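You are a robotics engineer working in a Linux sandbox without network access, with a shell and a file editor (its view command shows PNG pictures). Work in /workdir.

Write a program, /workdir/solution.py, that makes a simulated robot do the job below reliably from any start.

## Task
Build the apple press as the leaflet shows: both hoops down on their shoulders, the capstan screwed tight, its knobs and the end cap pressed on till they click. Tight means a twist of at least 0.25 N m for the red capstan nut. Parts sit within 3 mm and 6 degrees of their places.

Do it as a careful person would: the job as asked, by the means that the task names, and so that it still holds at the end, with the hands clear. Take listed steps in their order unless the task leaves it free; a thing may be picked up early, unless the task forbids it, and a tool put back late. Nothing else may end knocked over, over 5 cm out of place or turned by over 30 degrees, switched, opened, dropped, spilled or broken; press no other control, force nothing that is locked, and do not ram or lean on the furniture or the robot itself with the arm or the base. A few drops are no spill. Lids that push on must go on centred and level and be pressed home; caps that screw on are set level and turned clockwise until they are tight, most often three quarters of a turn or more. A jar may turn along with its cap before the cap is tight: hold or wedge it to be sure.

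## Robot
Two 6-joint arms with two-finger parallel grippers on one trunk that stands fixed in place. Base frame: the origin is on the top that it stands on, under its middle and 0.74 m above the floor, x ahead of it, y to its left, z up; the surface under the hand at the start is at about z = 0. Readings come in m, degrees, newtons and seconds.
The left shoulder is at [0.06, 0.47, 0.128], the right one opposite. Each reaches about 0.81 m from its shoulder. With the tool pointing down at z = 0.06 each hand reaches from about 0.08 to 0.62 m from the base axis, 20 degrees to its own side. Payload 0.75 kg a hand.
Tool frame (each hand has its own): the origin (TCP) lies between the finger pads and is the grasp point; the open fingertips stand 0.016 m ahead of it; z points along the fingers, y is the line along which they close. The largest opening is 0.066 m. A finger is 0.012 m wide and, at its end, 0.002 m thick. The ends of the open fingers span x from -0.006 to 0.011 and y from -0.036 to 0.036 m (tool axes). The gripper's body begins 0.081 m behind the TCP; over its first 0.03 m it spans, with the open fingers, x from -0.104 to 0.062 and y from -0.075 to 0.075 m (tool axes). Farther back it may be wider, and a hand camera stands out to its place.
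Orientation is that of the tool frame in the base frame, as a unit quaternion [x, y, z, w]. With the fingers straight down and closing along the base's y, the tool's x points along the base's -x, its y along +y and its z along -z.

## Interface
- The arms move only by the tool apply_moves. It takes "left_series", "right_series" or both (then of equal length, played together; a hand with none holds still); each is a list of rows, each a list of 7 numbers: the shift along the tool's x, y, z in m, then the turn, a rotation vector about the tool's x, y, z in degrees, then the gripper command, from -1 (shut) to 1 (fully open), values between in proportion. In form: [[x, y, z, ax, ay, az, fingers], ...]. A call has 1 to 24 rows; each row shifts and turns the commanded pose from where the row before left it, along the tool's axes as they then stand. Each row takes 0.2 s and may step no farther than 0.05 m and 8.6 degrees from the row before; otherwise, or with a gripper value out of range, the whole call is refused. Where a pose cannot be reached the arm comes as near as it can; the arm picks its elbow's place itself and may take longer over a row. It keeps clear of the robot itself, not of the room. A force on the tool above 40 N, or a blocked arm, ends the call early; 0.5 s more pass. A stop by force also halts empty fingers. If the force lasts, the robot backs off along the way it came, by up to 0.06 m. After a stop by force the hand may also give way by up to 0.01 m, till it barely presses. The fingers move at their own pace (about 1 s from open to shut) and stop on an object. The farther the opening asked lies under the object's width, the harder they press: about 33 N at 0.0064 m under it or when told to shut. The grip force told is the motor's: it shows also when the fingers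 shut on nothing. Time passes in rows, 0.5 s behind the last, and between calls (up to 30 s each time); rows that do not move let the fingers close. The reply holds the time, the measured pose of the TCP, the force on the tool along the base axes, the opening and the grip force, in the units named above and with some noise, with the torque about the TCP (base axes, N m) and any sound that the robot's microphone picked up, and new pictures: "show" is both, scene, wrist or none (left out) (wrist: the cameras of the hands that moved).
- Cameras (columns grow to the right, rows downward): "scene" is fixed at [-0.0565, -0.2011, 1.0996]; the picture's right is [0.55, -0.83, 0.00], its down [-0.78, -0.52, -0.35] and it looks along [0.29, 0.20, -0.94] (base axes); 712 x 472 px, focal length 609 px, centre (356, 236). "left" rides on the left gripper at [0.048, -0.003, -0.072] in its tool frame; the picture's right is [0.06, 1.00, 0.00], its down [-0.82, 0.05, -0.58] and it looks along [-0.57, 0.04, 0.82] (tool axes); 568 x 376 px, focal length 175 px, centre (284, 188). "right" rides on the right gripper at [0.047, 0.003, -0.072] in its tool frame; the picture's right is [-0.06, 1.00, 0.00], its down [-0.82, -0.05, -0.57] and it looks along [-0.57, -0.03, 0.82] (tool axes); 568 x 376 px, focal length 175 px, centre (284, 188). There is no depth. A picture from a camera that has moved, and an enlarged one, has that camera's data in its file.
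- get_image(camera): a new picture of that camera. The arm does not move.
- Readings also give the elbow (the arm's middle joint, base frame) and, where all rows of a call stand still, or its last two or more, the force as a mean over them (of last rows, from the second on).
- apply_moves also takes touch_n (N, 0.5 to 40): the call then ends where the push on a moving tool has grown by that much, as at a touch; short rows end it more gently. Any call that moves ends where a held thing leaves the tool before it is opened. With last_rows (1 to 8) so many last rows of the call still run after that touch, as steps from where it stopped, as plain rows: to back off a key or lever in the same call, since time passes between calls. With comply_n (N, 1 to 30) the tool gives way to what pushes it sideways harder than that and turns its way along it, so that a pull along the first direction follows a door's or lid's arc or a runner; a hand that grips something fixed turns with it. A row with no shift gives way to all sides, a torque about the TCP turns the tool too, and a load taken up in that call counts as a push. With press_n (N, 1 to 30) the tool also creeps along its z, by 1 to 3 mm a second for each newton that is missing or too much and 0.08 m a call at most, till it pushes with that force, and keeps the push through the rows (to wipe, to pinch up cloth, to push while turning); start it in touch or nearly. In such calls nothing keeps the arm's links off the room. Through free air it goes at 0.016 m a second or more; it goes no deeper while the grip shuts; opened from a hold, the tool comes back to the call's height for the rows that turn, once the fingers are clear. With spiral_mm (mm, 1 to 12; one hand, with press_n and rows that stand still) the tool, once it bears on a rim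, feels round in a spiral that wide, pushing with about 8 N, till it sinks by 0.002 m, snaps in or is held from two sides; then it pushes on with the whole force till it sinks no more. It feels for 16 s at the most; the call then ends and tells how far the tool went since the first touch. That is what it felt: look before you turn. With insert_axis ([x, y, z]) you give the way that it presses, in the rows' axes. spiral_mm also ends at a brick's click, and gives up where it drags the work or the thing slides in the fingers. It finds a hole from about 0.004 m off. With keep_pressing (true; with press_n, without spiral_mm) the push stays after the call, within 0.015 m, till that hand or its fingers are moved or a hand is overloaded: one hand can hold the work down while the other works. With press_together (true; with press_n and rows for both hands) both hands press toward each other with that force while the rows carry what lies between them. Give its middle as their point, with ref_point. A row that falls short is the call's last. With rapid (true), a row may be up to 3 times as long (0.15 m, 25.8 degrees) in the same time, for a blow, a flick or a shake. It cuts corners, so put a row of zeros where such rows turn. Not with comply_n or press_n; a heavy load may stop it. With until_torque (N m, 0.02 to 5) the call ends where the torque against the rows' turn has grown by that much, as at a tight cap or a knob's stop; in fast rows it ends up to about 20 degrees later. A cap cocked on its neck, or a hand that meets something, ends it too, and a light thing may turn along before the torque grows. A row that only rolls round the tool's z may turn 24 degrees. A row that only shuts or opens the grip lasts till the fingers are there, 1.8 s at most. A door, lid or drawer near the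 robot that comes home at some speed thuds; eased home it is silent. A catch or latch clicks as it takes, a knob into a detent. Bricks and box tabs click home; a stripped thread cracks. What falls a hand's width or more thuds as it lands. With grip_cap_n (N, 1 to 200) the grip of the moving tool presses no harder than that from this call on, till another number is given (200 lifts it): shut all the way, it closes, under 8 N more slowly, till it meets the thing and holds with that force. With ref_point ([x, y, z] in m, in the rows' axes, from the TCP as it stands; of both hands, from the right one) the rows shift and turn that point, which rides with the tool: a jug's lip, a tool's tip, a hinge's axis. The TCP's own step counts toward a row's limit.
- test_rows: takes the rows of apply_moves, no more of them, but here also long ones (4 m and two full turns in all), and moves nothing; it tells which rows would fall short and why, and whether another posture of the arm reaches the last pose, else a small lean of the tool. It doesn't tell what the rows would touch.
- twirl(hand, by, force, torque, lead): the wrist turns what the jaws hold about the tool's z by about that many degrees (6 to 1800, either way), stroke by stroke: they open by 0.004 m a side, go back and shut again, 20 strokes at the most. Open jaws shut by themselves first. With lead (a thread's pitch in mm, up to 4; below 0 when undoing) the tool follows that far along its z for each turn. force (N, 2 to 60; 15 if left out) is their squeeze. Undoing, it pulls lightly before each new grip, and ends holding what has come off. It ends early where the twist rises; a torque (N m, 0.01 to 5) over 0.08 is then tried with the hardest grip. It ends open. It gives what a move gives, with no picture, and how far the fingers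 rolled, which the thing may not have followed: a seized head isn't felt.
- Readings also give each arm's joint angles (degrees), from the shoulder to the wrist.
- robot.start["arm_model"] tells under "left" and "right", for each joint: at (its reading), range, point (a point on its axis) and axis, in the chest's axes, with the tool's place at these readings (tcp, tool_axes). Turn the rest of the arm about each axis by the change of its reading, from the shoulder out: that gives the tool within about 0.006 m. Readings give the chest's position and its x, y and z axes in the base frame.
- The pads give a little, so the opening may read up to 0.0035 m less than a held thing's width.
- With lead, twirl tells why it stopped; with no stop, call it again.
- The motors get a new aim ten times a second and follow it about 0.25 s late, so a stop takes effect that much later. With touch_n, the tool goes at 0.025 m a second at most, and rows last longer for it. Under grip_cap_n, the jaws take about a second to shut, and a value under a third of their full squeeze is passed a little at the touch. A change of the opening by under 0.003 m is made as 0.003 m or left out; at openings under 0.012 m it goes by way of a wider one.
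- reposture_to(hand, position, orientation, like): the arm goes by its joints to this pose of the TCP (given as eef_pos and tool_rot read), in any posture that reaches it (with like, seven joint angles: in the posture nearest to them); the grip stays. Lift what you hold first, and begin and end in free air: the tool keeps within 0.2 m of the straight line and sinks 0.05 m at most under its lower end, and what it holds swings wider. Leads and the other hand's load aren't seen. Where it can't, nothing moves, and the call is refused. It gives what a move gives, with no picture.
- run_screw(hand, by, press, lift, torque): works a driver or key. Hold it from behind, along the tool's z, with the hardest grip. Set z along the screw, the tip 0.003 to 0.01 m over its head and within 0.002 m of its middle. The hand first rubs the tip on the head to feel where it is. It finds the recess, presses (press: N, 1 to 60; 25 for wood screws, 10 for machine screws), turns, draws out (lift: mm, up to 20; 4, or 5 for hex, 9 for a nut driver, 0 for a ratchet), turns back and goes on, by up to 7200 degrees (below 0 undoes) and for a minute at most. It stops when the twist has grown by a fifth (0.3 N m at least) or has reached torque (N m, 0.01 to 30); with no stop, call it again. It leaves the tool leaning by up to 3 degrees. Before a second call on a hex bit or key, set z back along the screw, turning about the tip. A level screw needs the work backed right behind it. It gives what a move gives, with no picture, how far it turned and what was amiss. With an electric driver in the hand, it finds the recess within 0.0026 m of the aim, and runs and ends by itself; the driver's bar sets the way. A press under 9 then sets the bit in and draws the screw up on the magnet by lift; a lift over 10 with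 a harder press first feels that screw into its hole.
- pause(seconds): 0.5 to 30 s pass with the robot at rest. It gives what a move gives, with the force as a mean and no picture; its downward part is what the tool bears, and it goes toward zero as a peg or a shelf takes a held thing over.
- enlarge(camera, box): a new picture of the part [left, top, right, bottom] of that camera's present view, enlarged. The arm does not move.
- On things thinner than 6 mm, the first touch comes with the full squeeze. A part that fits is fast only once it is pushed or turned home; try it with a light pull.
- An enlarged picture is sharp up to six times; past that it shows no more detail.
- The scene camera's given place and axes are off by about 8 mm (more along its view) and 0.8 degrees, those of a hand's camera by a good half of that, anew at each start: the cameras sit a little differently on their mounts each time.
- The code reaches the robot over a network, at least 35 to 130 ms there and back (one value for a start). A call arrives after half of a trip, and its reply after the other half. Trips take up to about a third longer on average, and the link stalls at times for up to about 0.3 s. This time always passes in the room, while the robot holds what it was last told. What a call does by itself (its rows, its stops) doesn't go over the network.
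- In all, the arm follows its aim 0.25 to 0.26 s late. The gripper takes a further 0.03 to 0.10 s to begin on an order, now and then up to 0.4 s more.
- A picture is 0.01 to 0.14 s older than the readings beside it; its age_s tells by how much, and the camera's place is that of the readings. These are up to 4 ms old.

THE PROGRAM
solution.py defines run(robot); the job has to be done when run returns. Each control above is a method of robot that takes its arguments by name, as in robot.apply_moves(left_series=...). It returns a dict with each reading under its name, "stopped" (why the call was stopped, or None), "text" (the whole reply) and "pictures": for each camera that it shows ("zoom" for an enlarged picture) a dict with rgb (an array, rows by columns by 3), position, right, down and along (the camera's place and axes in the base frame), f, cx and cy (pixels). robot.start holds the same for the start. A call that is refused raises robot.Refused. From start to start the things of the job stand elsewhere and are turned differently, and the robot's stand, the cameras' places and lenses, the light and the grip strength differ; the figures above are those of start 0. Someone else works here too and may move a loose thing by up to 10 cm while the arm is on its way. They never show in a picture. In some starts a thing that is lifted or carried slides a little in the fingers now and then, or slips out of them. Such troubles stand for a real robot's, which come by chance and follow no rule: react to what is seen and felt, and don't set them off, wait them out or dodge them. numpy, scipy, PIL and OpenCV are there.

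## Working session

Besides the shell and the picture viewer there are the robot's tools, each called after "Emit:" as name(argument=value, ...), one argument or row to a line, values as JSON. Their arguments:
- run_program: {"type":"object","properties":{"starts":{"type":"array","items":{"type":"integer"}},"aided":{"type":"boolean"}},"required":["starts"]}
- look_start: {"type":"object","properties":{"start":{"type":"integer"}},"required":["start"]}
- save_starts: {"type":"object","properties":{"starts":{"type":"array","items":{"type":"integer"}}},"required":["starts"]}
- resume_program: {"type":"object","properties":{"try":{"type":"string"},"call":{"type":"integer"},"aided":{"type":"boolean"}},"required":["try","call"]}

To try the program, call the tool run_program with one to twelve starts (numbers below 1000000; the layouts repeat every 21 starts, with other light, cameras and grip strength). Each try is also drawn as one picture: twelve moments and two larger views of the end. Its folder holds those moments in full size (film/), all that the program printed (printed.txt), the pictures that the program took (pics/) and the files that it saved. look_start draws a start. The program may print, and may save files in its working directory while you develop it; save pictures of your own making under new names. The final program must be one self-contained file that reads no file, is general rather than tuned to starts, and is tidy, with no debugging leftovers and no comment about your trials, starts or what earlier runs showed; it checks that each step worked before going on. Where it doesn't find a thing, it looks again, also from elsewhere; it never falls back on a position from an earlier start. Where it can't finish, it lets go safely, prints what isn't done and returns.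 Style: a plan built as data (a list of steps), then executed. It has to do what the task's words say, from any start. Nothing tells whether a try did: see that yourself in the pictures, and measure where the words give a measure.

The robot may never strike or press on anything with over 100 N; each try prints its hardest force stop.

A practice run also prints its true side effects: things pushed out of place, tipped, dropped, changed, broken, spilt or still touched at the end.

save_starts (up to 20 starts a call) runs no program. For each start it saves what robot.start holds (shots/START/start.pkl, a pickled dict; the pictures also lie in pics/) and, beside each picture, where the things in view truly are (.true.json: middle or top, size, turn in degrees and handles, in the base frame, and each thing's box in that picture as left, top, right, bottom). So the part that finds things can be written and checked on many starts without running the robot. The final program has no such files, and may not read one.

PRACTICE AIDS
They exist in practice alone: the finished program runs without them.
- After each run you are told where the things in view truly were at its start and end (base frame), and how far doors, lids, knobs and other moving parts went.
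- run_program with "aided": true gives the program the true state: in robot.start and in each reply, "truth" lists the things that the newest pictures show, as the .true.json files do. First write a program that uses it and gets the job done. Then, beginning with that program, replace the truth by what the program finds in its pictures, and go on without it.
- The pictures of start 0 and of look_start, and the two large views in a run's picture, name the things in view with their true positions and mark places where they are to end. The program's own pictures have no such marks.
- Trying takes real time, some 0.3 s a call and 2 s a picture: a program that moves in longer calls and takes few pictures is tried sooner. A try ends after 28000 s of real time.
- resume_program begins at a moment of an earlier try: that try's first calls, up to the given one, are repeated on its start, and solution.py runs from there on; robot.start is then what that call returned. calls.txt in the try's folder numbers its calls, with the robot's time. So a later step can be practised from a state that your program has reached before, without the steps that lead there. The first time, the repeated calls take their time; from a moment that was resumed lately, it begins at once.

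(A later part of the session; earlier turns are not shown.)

```bash
cd /workdir && cat src/55_ways* src/70_hands*
```

```text
# ---------------------------------------------------------------- choosing arms and grasps

HOVER, LIFT = 0.045, 0.035      # how far back the hand looks before a grasp, and how far it lifts after it
APPROACH, RELEASE = 0.014, 0.009        # how much wider than the part the fingers stand


@dataclass
class Seat:
    """Where a part is to go: any of the poses, given in the frame of the base."""
    base: Thing
    poses: np.ndarray
    entry: float            # how high above its place the part is set to go down
    drop: float = 0.0       # how far it may slide home by itself
    doors: tuple = ((0, 0, 0),)     # where, from the entry, it may come from
    costs: np.ndarray = 0.0


@dataclass(order=True)
class Choice:
    cost: float = np.inf
    pose: np.ndarray = field(default=None, compare=False)
    drop: float = field(default=0.0, compare=False)
    door: tuple = field(default=None, compare=False)


def strain(arm, poses):
    """How awkward the arm stands at each pose; infinite where it has no reach to spare."""
    joints = arm.joints_for(poses.reshape(-1, 4, 4))
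    _, lift, elbow, roll, wrist, spin = joints.T / DEG
    cost = ((np.maximum(45 - elbow, 0) / 20) ** 2 + (np.maximum(40 - wrist, 0) / 20) ** 2 + (np.maximum(wrist - 105, 0) / 12) ** 2
            + (roll / 110) ** 2 + (spin / 170) ** 4 + (np.maximum(lift - 50, 0) / 12) ** 2)
    margin = (joints > LOWEST + 3 * DEG).all(1) & (joints < HIGHEST - 3 * DEG).all(1)
    return np.where(arm.allows(joints, 4 * DEG) & margin, cost, np.inf).reshape(poses.shape[:-2])


def cramp(gap, least=0.003):
    """What it costs to have only this much room."""
    return np.inf if gap < least else 2 * max(0, 1 - (gap - least) / 0.008) ** 2


def cheapest(costs, finish, bound=np.inf):
    """The best of the choices that finish gives; it only adds to their costs, so the dear ones needn't be tried."""
    best = Choice()
    for index in np.argsort(costs):
        if costs[index] >= min(best.cost, bound):
            break
        best = min(best, finish(index))
    return best


def backed(pose, distances):
    return np.array([pose @ shift(z=-distance) for distance in distances])


def raised(pose, heights):
    return np.array([shift(z=height) @ pose for height in heights])


class Ways:
    """Finds how a part can be taken from among the things, and how it can be put down among them."""

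    def __init__(self, things):
        self.things, self.spaces = things, {}

    def space(self, near, but=None):
        key = (*np.round(near[:2], 1), but)
        if key not in self.spaces:
            self.spaces[key] = Space([thing for thing in self.things if thing is not but and (
                thing.kind is STAND or np.linalg.norm(thing.middle - near) < 0.35 + thing.kind.mesh.radius)])
        return self.spaces[key]

    def take(self, arm, thing, grasp, bound=np.inf):
        """The choice holds the thing's pose that the grasp belongs to."""
        poses = thing.pose @ thing.kind.twins
        tools = poses @ grasp.pose
        level = (np.abs(tools[:, 2, 1]) < 0.2) & (tools[:, 2, 2] < -0.3)
        costs = np.maximum(strain(arm, tools), strain(arm, shift(z=LIFT) @ tools)) + np.where(level, 0, np.inf)
        opening = min(grasp.width + APPROACH, WIDEST)

        def finish(index):
            joints = arm.joints_for(backed(tools[index], np.linspace(0, HOVER, 4)))
            gaps = self.space(thing.middle, thing).gaps(arm, joints, opening)
            if thing not in self.spaces:
                self.spaces[thing] = Space([thing], -1)
            own = self.spaces[thing].gaps(arm, joints[:2], opening).min()
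            return Choice(costs[index] + cramp(gaps.min()) + cramp(gaps[-1], 0.009) + cramp(own + 0.008, 0.01), poses[index])

        return cheapest(costs, finish, bound)

    def put(self, arm, seat, kind, grasp, bound=np.inf, but=None):
        """The choice holds the part's pose in the frame of the seat's base."""
        tools = seat.base.pose @ seat.poses @ grasp.pose
        costs = np.maximum(strain(arm, shift(z=seat.drop) @ tools), strain(arm, shift(z=seat.entry) @ tools)) + seat.costs
        opening, load = min(grasp.width + RELEASE, WIDEST), Thing(kind, inv(grasp.pose))
        heights = np.unique(np.r_[np.arange(0, seat.entry, 0.008), seat.drop, seat.entry])

        def finish(index):
            space = self.space(tools[index][:3, 3], but)
            gaps = space.gaps(arm, arm.joints_for(raised(tools[index], heights)), opening)
            gaps, best = np.minimum.accumulate(gaps[::-1])[::-1], Choice()
            for height, gap in zip(heights[heights <= seat.drop], gaps):
                cost = costs[index] + cramp(gap) + height / 0.04
                if cost < best.cost:
                    away = backed(shift(z=height) @ tools[index], (0.01, 0.025, HOVER))
                    best = min(best, Choice(cost + cramp(space.gaps(arm, arm.joints_for(away), opening).min()), seat.poses[index], height))
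            entry = shift(z=seat.entry) @ tools[index]
            for door in seat.doors if best.pose is not None else ():
                offset = (seat.base.pose @ best.pose)[:3, :3] @ door
                joints = arm.joints_for(np.array([shift(*offset * share) @ entry for share in (1, 0.5)]))
                if (space.gaps(arm, joints, grasp.width, load) > [0.008, 0.002]).all():
                    return replace(best, door=door)
            return Choice()

        return cheapest(costs, finish, bound)

    def across(self, arms, things, seat):
        """For each thing, the cheapest way to the seat: (cost, arm, grasp, the thing's pose)."""
        kind, best = things[0].kind, {}
        for arm, grasp in sorted(itertools.product(arms, kind.grasps), key=lambda pair: pair[1].penalty):
            bounds = {thing: best.get(thing, [np.inf])[0] - grasp.penalty for thing in things}
            put = self.put(arm, seat, kind, grasp, max(bounds.values()), things[0] if len(things) == 1 else None)
            for thing in things if put.pose is not None else ():
                take = self.take(arm, thing, grasp, bounds[thing] - put.cost)
                if take.cost + put.cost < bounds[thing]:
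                    best[thing] = take.cost + put.cost + grasp.penalty, arm, grasp, take.pose
        return best


# ---------------------------------------------------------------- taking and putting down

DOWN = -Z


def creep(arm, pose, **options):
    """Goes slowly to a pose unless it meets something hard; gives the distance that is left."""
    arm.move(pose, 0.005, touch_n=20, **options)
    return np.linalg.norm(arm.miss(pose))


def settle(arm, pose, tolerance=0.0012, point=PAD, tries=4):
    """Goes to a pose in free air, and again as long as the arm comes to rest too far from it."""
    for _ in range(tries):
        if np.linalg.norm(arm.miss(pose, point)) > tolerance and arm.move(pose):
            raise Trouble('the hand met something')


def take(cell, arm, thing, grasp):
    """Grasps a loose thing and lifts it; tells whether it was still where the grasp was planned for."""
    planned = thing.pose
    arm.fingers, arm.nudge = min(grasp.width + APPROACH, WIDEST), np.eye(4)
    cell.travel(arm, arm.joints_for(planned @ grasp.pose @ shift(z=-HOVER)))
    for _ in range(2):
        cell.review(cell.shoot(arm), 0.3)
        if thing not in cell.loose or np.linalg.norm(thing.pose[:3, 3] - planned[:3, 3]) > 0.02:
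            return False
        if cell.sight(arm, cell.shoot(arm, carry(thing.pose, thing.kind.mesh.points), 12), thing) > DOUBTFUL:
            break
    else:
        cell.loose.remove(thing)
        return False
    if thing.kind.turns == 24 and thing.pose[2, 2] > 0.9:
        thing.pose = frame(planned[:3, :3], thing.pose[:3, 3])
    pose = thing.pose @ grasp.pose
    settle(arm, pose @ shift(z=-0.6 * HOVER), 0.0025, tries=2)
    if 0.0018 < creep(arm, pose) < 0.006:
        creep(arm, pose)
    if np.linalg.norm(arm.miss(pose)) > 0.004:
        raise Trouble(f'the fingers did not get round the {thing.kind.name}')
    arm.grip(0)
    if not -0.005 < arm.opening - grasp.width < 0.003:
        arm.grip(grasp.width + APPROACH)
        raise Trouble(f'the fingers missed the {thing.kind.name}')
    held = inv(arm.tool()) @ thing.pose
    held[1, 3] -= (held @ grasp.pose)[1, 3]
    cell.loose.remove(thing)
    arm.load = Thing(thing.kind, held)
    if arm.move(shift(z=LIFT) @ arm.tool(), 0.007):
        raise Trouble(f'the {thing.kind.name} did not come up')
    return True


def fetch(cell, kind, seat):
    """Takes whichever part of this kind has the easiest way to the seat; gives the arm that holds it."""
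    for _ in range(5):
        if cell.missing():
            cell.take_stock()
        things = [thing for thing in cell.loose if thing.kind is kind]
        ways = Ways(cell.things()).across(cell.arms, things, seat) if things else None
        if not ways:
            raise Trouble(f'no {kind.name} was found that a hand can bring')
        thing = min(ways, key=lambda thing: ways[thing][0])
        _, arm, grasp, thing.pose = ways[thing]
        if take(cell, arm, thing, grasp):
            return arm
    raise Trouble(f'the {kind.name} was never where it had been seen')


def load_points(arm):
    return carry(arm.tool() @ arm.load.pose, arm.load.kind.mesh.points)


def look(cell, arm, base, slack=1.0):
    """Measures the held part and the base that it goes on in one picture."""
    picture = cell.shoot(arm, np.vstack([load_points(arm), carry(base.pose, base.kind.mesh.points)]), 4)
    if cell.gauge(arm, picture, slack) < DOUBTFUL and cell.gauge(arm, picture, 3) < DOUBTFUL:
        raise Trouble(f'the {arm.load.kind.name} does not show in the hand')
    if cell.sight(arm, picture, base, 0.006 * slack) < DOUBTFUL:
        raise Trouble(f'the {base.kind.name} does not show where it was')


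def present(cell, arm, seat):
    """Brings the held part to the seat's entry; gives the choice of its place."""
    cell.gauge(arm, cell.shoot(arm, load_points(arm), 12), 1.5)
    choice = Ways(cell.things()).put(arm, seat, arm.load.kind, Grasp(inv(arm.load.pose), arm.opening + 0.001))
    if choice.pose is None:
        raise Trouble(f'the {arm.load.kind.name} lies badly in the hand')

    def entry(door=(0, 0, 0)):
        return shift(z=seat.entry) @ seat.base.pose @ choice.pose @ shift(*door) @ inv(arm.load.pose)

    arm.nudge = np.eye(4)
    cell.travel(arm, arm.joints_for(entry(choice.door)))
    look(cell, arm, seat.base)
    if any(choice.door):
        settle(arm, entry(choice.door), 0.002, arm.load.pose[:3, 3])
    settle(arm, entry(), 0.0015, arm.load.pose[:3, 3])
    look(cell, arm, seat.base, 0.5)
    return choice


def let_go(arm, wider=RELEASE):
    """Opens the fingers a little and draws the hand back."""
    arm.grip(arm.opening + wider + 0.001)
    arm.load = None
    arm.move(arm.tool() @ shift(z=-HOVER), 0.009)
```

```bash
cd /workdir && cat src/60_cell*
```

```text
# ---------------------------------------------------------------- knowing where things are

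PARTS_TOP, LEAFLET_TOP = 0.115, 0.255       # no loose part is higher than the one, nothing at all than the other
PAN_VIEWS = ((0, 0.22, 0.24, 0), (35, 0.2, 0.2, 70), (35, 0.09, 0.25, 140), (0, 0.06, 0.24, -30), (-40, 0.1, 0.25, -140),
             (-35, 0.2, 0.21, -70), (0, 0.3, 0.19, 30), (10, 0.12, 0.3, 0))     # bearing, distance, height, spin
ERROR_SPREADS = np.r_[[0.05] * 6, [0.005] * 3, [0.008] * 3, [0.004] * 3, [0.012] * 6]
NUDGE_SPREADS = [0.003] * 3 + [0.012] * 3


def facing(point, place, spin):
    """The tool's pose at a place from which the hand's camera sees the point just above the fingers."""
    way = unit(point - place)
    return shift(*place) @ turn(np.arctan2(way[1], way[0]) * Z) @ turn(np.arccos(way[2]) * Y) @ turn(spin * Z) @ turn(0.2 * Y)


def turned_to(picture, thing):
    """The camera's pose, turned so that the thing's silhouette covers most of its colour."""
    small = picture.shrunk(min(1, 600 / picture.size[0]))
    image, corner = stamp(small, thing.kind.mesh, inv(small.pose) @ thing.pose)
    slack = np.full(2, int(0.12 * small.f))
    values = window(tints(small)[thing.kind.tint] - np.float32(0.4), corner - slack, image.shape[::-1] + 2 * slack)
    place = cv2.minMaxLoc(cv2.matchTemplate(values, image.astype(np.float32), cv2.TM_CCORR))[3]
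    was = small.project(thing.middle)
    return picture.pose @ turn_onto(*(unit(np.r_[pixel - small.centre, small.f]) for pixel in (was + place - slack, was)))


def about(point, move):
    return shift(*point) @ move @ shift(*-np.asarray(point))


def whitened(covariance, error):
    return np.linalg.solve(np.linalg.cholesky(covariance), error)


class Cell:
    """The robot, and what it knows of the things on its bench."""

    def __init__(self, robot):
        self.robot = robot
        self.arms = [Arm(robot, 'left'), Arm(robot, 'right')]
        self.fixed, self.built, self.loose = [Thing(STAND, np.eye(4))], [], []
        self.pan = None
        self.askew = np.eye(4)      # from the scene camera's given pose to its true one

    def things(self):
        return self.fixed + [self.pan] * bool(self.pan) + self.built + self.loose

    def missing(self):
        """The kinds of the parts whose places aren't known for sure, one entry for each part."""
        known = [thing.kind for thing in self.built + self.loose if thing.rating > SURE]
        known += [arm.load.kind for arm in self.arms if arm.load]
        return [kind for kind in LOOSE for _ in range(kind.count - known.count(kind))]

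    def displace(self, thing, move):
        for moved in [thing] + self.built * (thing is self.pan):
            moved.pose = move @ moved.pose

    # moving

    def travel(self, arm, joints, floor=0.0, alone=True):
        """Takes an arm to these joint angles; unless both are needed, the other one gets out of the way first."""
        other = self.arms[self.arms[0] is arm]
        if alone:
            self.park(other, floor)
        if arm.adrift:
            arm.anchor()
        middles, radii = arm_spheres(other, other.joints, other.opening, other.load)
        shell = middles[0, :, None] + radii[:, None, None] * unit(np.array(list(itertools.product((-1, 0, 1), repeat=3))))
        stopped = arm.follow(Space(self.things(), floor, [shell.reshape(-1, 3)]).route(arm, joints))
        if stopped:
            raise Trouble(f'the {arm.side} arm was stopped on its way: {stopped}')

    def park(self, arm, floor=0.0):
        if np.abs(arm.joints - PARKED).max() > 4 * DEG:
            self.travel(arm, PARKED, floor, alone=False)

    # pictures

    def overhead(self):
        """The scene camera's view, put together from enlarged pictures."""
        whole = self.robot.get_image(camera='scene')['pictures']['scene']['rgb']
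        high, wide = whole.shape[0] // 4, whole.shape[1] // 4
        tiles, rows = [], []
        for top in range(0, 4 * high, high):
            rows.append([])
            for left in range(0, 4 * wide, wide):
                tiles.append(self.robot.enlarge(camera='scene', box=[left, top, left + wide, top + high])['pictures']['zoom'])
                ratios = (whole[top:top + high, left:left + wide] + 1.0) / (cv2.resize(tiles[-1]['rgb'], (wide, high)) + 1.0)
                rows[-1].append(np.minimum(tiles[-1]['rgb'] * np.median(ratios, axis=(0, 1)), 255).astype(np.uint8))
        picture = Picture(dict(tiles[0], rgb=np.vstack([np.hstack(row) for row in rows])))
        picture.pose = picture.told @ self.askew
        return picture

    def shoot(self, arm, points=None, margin=8):
        """A picture of the hand's camera, enlarged to these points or else to the view ahead of the fingers."""
        lens = arm.lens
        if points is None:
            middle, half = lens.size * [0.5, 0], lens.size * 0.36
        else:
            pixels = np.clip(lens.pixels(carry(inv(arm.camera()), points)), 0, lens.size)
            middle = (pixels.min(0) + pixels.max(0)) / 2
            half = lens.size / 2 * np.clip(((np.ptp(pixels, axis=0) + 2 * margin) / lens.size).max(), 1 / 6, 1)
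        middle = np.clip(middle, half, lens.size - half)
        picture = Picture(self.robot.enlarge(camera=arm.side, box=np.r_[middle - half, middle + half].tolist())['pictures']['zoom'])
        picture.pose = arm.camera()
        hand = inv(picture.pose) @ arm.tool()
        picture.covers = [(finger_mesh(arm.opening + 0.002 * bool(arm.load)), hand)]
        if arm.load:
            picture.covers.append((arm.load.kind.mesh, hand @ arm.load.pose))
        return picture

    def blockers(self, picture, middle, but=None):
        back = inv(picture.pose)
        return [(thing.kind.mesh, back @ thing.pose) for thing in self.things() if thing is not but
                and thing.kind is not STAND and np.linalg.norm(thing.middle - middle) < 0.12 + thing.kind.mesh.radius]

    def sight(self, arm, picture, thing, slack=0.006):
        """Corrects the arm's pose and the thing's place by a picture of the hand's camera; gives the match's score."""
        tool, middle = arm.tool(), thing.middle

        def moves(x):
            return tool @ twist(x[:6]) @ inv(tool), about(middle, flat(*x[6:]))

        def poses_of(x):
            nudge, move = moves(x)
            return [inv(nudge @ picture.pose) @ move @ thing.pose]

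        reach = max(slack * picture.f / np.linalg.norm(middle - picture.pose[:3, 3]), 6)
        found = fit([(picture, thing.kind.mesh, picture.covers + self.blockers(picture, middle, thing))], poses_of,
                    NUDGE_SPREADS + [slack / 2, slack / 2, 0.03 if thing.kind.turns < 24 else 1e-4], np.geomspace(reach, 3, 3))
        if found.score > DOUBTFUL:
            nudge, move = moves(found.x)
            arm.nudge, picture.pose = nudge @ arm.nudge, nudge @ picture.pose
            self.displace(thing, move)
        return found.score

    def gauge(self, arm, picture, slack=1.0):
        """Measures how the part lies in the hand; gives the match's score."""
        load, (fingers, hand) = arm.load, picture.covers[0]
        spreads = slack * np.array([0.002, 0.0006, 0.002, 0.02, 0.06, 0.02])
        middle = carry(arm.tool() @ load.pose, load.kind.mesh.middle)
        reach = slack * 0.005 * picture.f / np.linalg.norm(middle - picture.pose[:3, 3])
        found = fit([(picture, load.kind.mesh, [(fingers, hand)] + self.blockers(picture, middle))],
                    lambda x: [hand @ about(PAD, twist(x)) @ load.pose], spreads, np.geomspace(max(reach, 6), 3, 3))
        if found.score > DOUBTFUL:
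            load.pose = about(PAD, twist(found.x)) @ load.pose
            picture.covers[1] = load.kind.mesh, hand @ load.pose
        return found.score

    # the start

    def find_fixed(self, picture):
        search = Search(picture, self.things())
        for kind, least in ((LEAFLET, 0.17), (PAN, DOUBTFUL), (RACK, DOUBTFUL)):
            if not any(thing.kind is kind for thing in self.things()):
                for thing in search.find([kind], least)[:1]:
                    if kind is PAN:
                        self.pan = thing
                    else:
                        self.fixed.append(thing)

    def find_fingers(self, arm):
        """Where the camera sits on the hand, as the fingertips show it."""
        targets = []
        for opening in (0.03, WIDEST):
            arm.grip(opening)
            arm.send([arm.aim] * 2)
            picture = self.shoot(arm, carry(arm.tool(), [[0, 0.04, 0.018], [0, -0.04, 0.018], [-0.01, 0, -0.01]]))
            targets.append((picture, finger_mesh(arm.opening, False), []))
        found = fit(targets, lambda x: [inv(twist(x) @ arm.mount)] * 2, ERROR_SPREADS[6:12], (60, 30, 12, 5))
        arm.errors[6:12] = found.x
        return found

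    def view_pan(self, arm):
        """Looks at the pan from many postures; gives the joints, the pan's pose to the camera and its covariance."""
        views, middle = [], self.pan.pose[:3, 3]
        toward, space = unit((middle - arm.shoulder) * [1, 1, 0]), Space(self.things(), PARTS_TOP)
        for bearing, distance, height, spin in PAN_VIEWS:
            place = middle - distance * carry(turn(arm.sign * bearing * DEG * Z), toward) + height * Z
            joints = arm.joints_for(facing(middle + 0.04 * Z, place, arm.sign * spin * DEG))
            if space.gaps(arm, joints, WIDEST)[0] > 0.025:
                self.travel(arm, joints, PARTS_TOP)
                picture = self.shoot(arm, carry(self.pan.pose, PAN.mesh.points), 22)
                seen = inv(turned_to(picture, self.pan)) @ self.pan.pose
                found = fit([(picture, PAN.mesh, picture.covers)], lambda x: [seen @ twist(x)], [0.01] * 3 + [0.05] * 3, (24, 12, 6, 3))
                if found.score > SURE:
                    views.append((arm.joints, seen @ twist(found.x), found.covariance + np.diag([0.2 * MM] * 3 + [0.08 * DEG] * 3) ** 2))
        return views

    def calibrate(self):
        """Finds the arms' errors and the pan's place together; tells whether the views agree."""
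        mounts = [self.find_fingers(arm) for arm in self.arms]
        views = [self.view_pan(arm) for arm in self.arms]
        self.park(self.arms[1], PARTS_TOP)

        def residuals(x):
            back, parts = inv(self.pan.pose @ flat(*x[-3:])), []
            for arm, errors, mount, seen in zip(self.arms, x[:-3].reshape(2, -1), mounts, views):
                cameras = arm.camera(np.array([view[0] for view in seen]), errors)
                parts += [whitened(covariance, six_of(back @ camera @ pose)) for camera, (_, pose, covariance) in zip(cameras, seen)]
                parts += [whitened(mount.covariance, errors[6:12] - mount.x), errors / ERROR_SPREADS]
            return np.concatenate([*parts, x[-3:] / [0.02, 0.02, 0.1]])

        if min(map(len, views)) < 4:
            return False
        result = least_squares(residuals, np.r_[self.arms[0].errors, self.arms[1].errors, 0, 0, 0], loss='soft_l1', x_scale=0.01, max_nfev=40)
        if np.percentile(np.abs(result.fun), 90) > 4:
            return False
        self.pan.pose = self.pan.pose @ flat(*result.x[-3:])
        for arm, errors in zip(self.arms, result.x[:-3].reshape(2, -1)):
            arm.errors = errors
        return True

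    def begin(self):
        """Clears the view, finds the pan and calibrates arms and cameras on it."""
        for arm in self.arms:
            self.park(arm, LEAFLET_TOP)
        for _ in range(3):
            self.pan, self.fixed = None, self.fixed[:1]
            self.find_fixed(self.overhead())
            if self.pan and self.calibrate():
                break
        else:
            raise Trouble('the pan was not found')
        picture = self.overhead()
        start = turned_to(picture, self.pan)
        found = fit([(picture, PAN.mesh, [])], lambda x: [inv(about(self.pan.middle, twist(x)) @ start) @ self.pan.pose],
                    [0.008] * 3 + [0.014] * 3, (16, 8, 4))
        picture.pose = about(self.pan.middle, twist(found.x)) @ start
        self.askew, self.fixed = inv(picture.told) @ picture.pose, self.fixed[:1]
        self.find_fixed(picture)
        self.take_stock(picture)

    # the loose parts

    def review(self, picture, reach=np.inf):
        """Brings the loose things within reach of the camera up to date with a picture, and adds those that were missing."""
        def distance(thing):
            return np.linalg.norm(thing.middle - picture.pose[:3, 3])

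        search = Search(picture, [thing for thing in self.things() if thing not in self.loose])
        for thing in sorted(self.loose, key=distance):
            share = search.shows(thing)
            if distance(thing) < reach and share > 0.5:
                seen = search.confirm(thing)
                if seen.rating > DOUBTFUL:
                    thing.pose, thing.rating = seen.pose, max(seen.rating, thing.rating)
                elif share > 0.8:
                    self.loose.remove(thing)
                    continue
            search.accept(thing)
        self.loose += search.find(self.missing())
        for kind in LOOSE:
            rivals = sorted((thing for thing in self.loose if thing.kind is kind), key=lambda thing: -thing.rating)
            used = [thing.kind for thing in self.built + [arm.load for arm in self.arms if arm.load]].count(kind)
            for thing in rivals[kind.count - used:]:
                self.loose.remove(thing)

    def inspect(self, point):
        """Looks at a place on the bench with the nearer hand that can; tells whether one could."""
        space = Space(self.things(), PARTS_TOP)
        for arm in sorted(self.arms, key=lambda arm: np.linalg.norm(arm.shoulder - point)):
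            toward = unit((point - arm.shoulder) * [1, 1, 0])
            for back, height in ((0.02, 0.19), (0.08, 0.19), (0.15, 0.2), (0.05, 0.25), (-0.05, 0.22), (0.22, 0.22)):
                joints = arm.joints_for(facing(point, point - back * toward + height * Z, 0) @ turn(0.15 * Y))
                if not arm.load and space.gaps(arm, joints, WIDEST)[0] > 0.025:
                    arm.fingers, arm.nudge = WIDEST, np.eye(4)
                    self.travel(arm, joints, PARTS_TOP)
                    self.review(self.shoot(arm), 0.4)
                    return True
        return False

    def take_stock(self, picture=None):
        """Finds the loose parts from above; the hands look for those that are hidden or unclear there."""
        if picture is None:
            for arm in self.arms:
                self.park(arm, PARTS_TOP)
            picture = self.overhead()
        self.review(picture)
        spots = np.array([(x, y, 0) for x in np.arange(0.04, 0.6, 0.17) for y in np.arange(-0.42, 0.45, 0.21)])
        unclear = [thing.middle * [1, 1, 0] for thing in self.loose if thing.rating <= SURE]
        unclear += [thing.pose[:3, 3] for thing in self.fixed if thing.kind is RACK and STAVE in self.missing()]
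        bench = cv2.blur(cv2.dilate(tints(picture.shrunk(0.1))['bench'].astype(np.float32), disc(4)), (25, 25))
        pixels = picture.project(spots)
        clear = picture.sample(bench, 0.1 * pixels[None])[0] * picture.inside(pixels, 100)
        for point in unclear + list(spots[np.argsort(clear - 0.3 * (spots[:, 1] > 0) + 0.3 * spots[:, 0])]):
            if self.missing():
                self.inspect(point)
```

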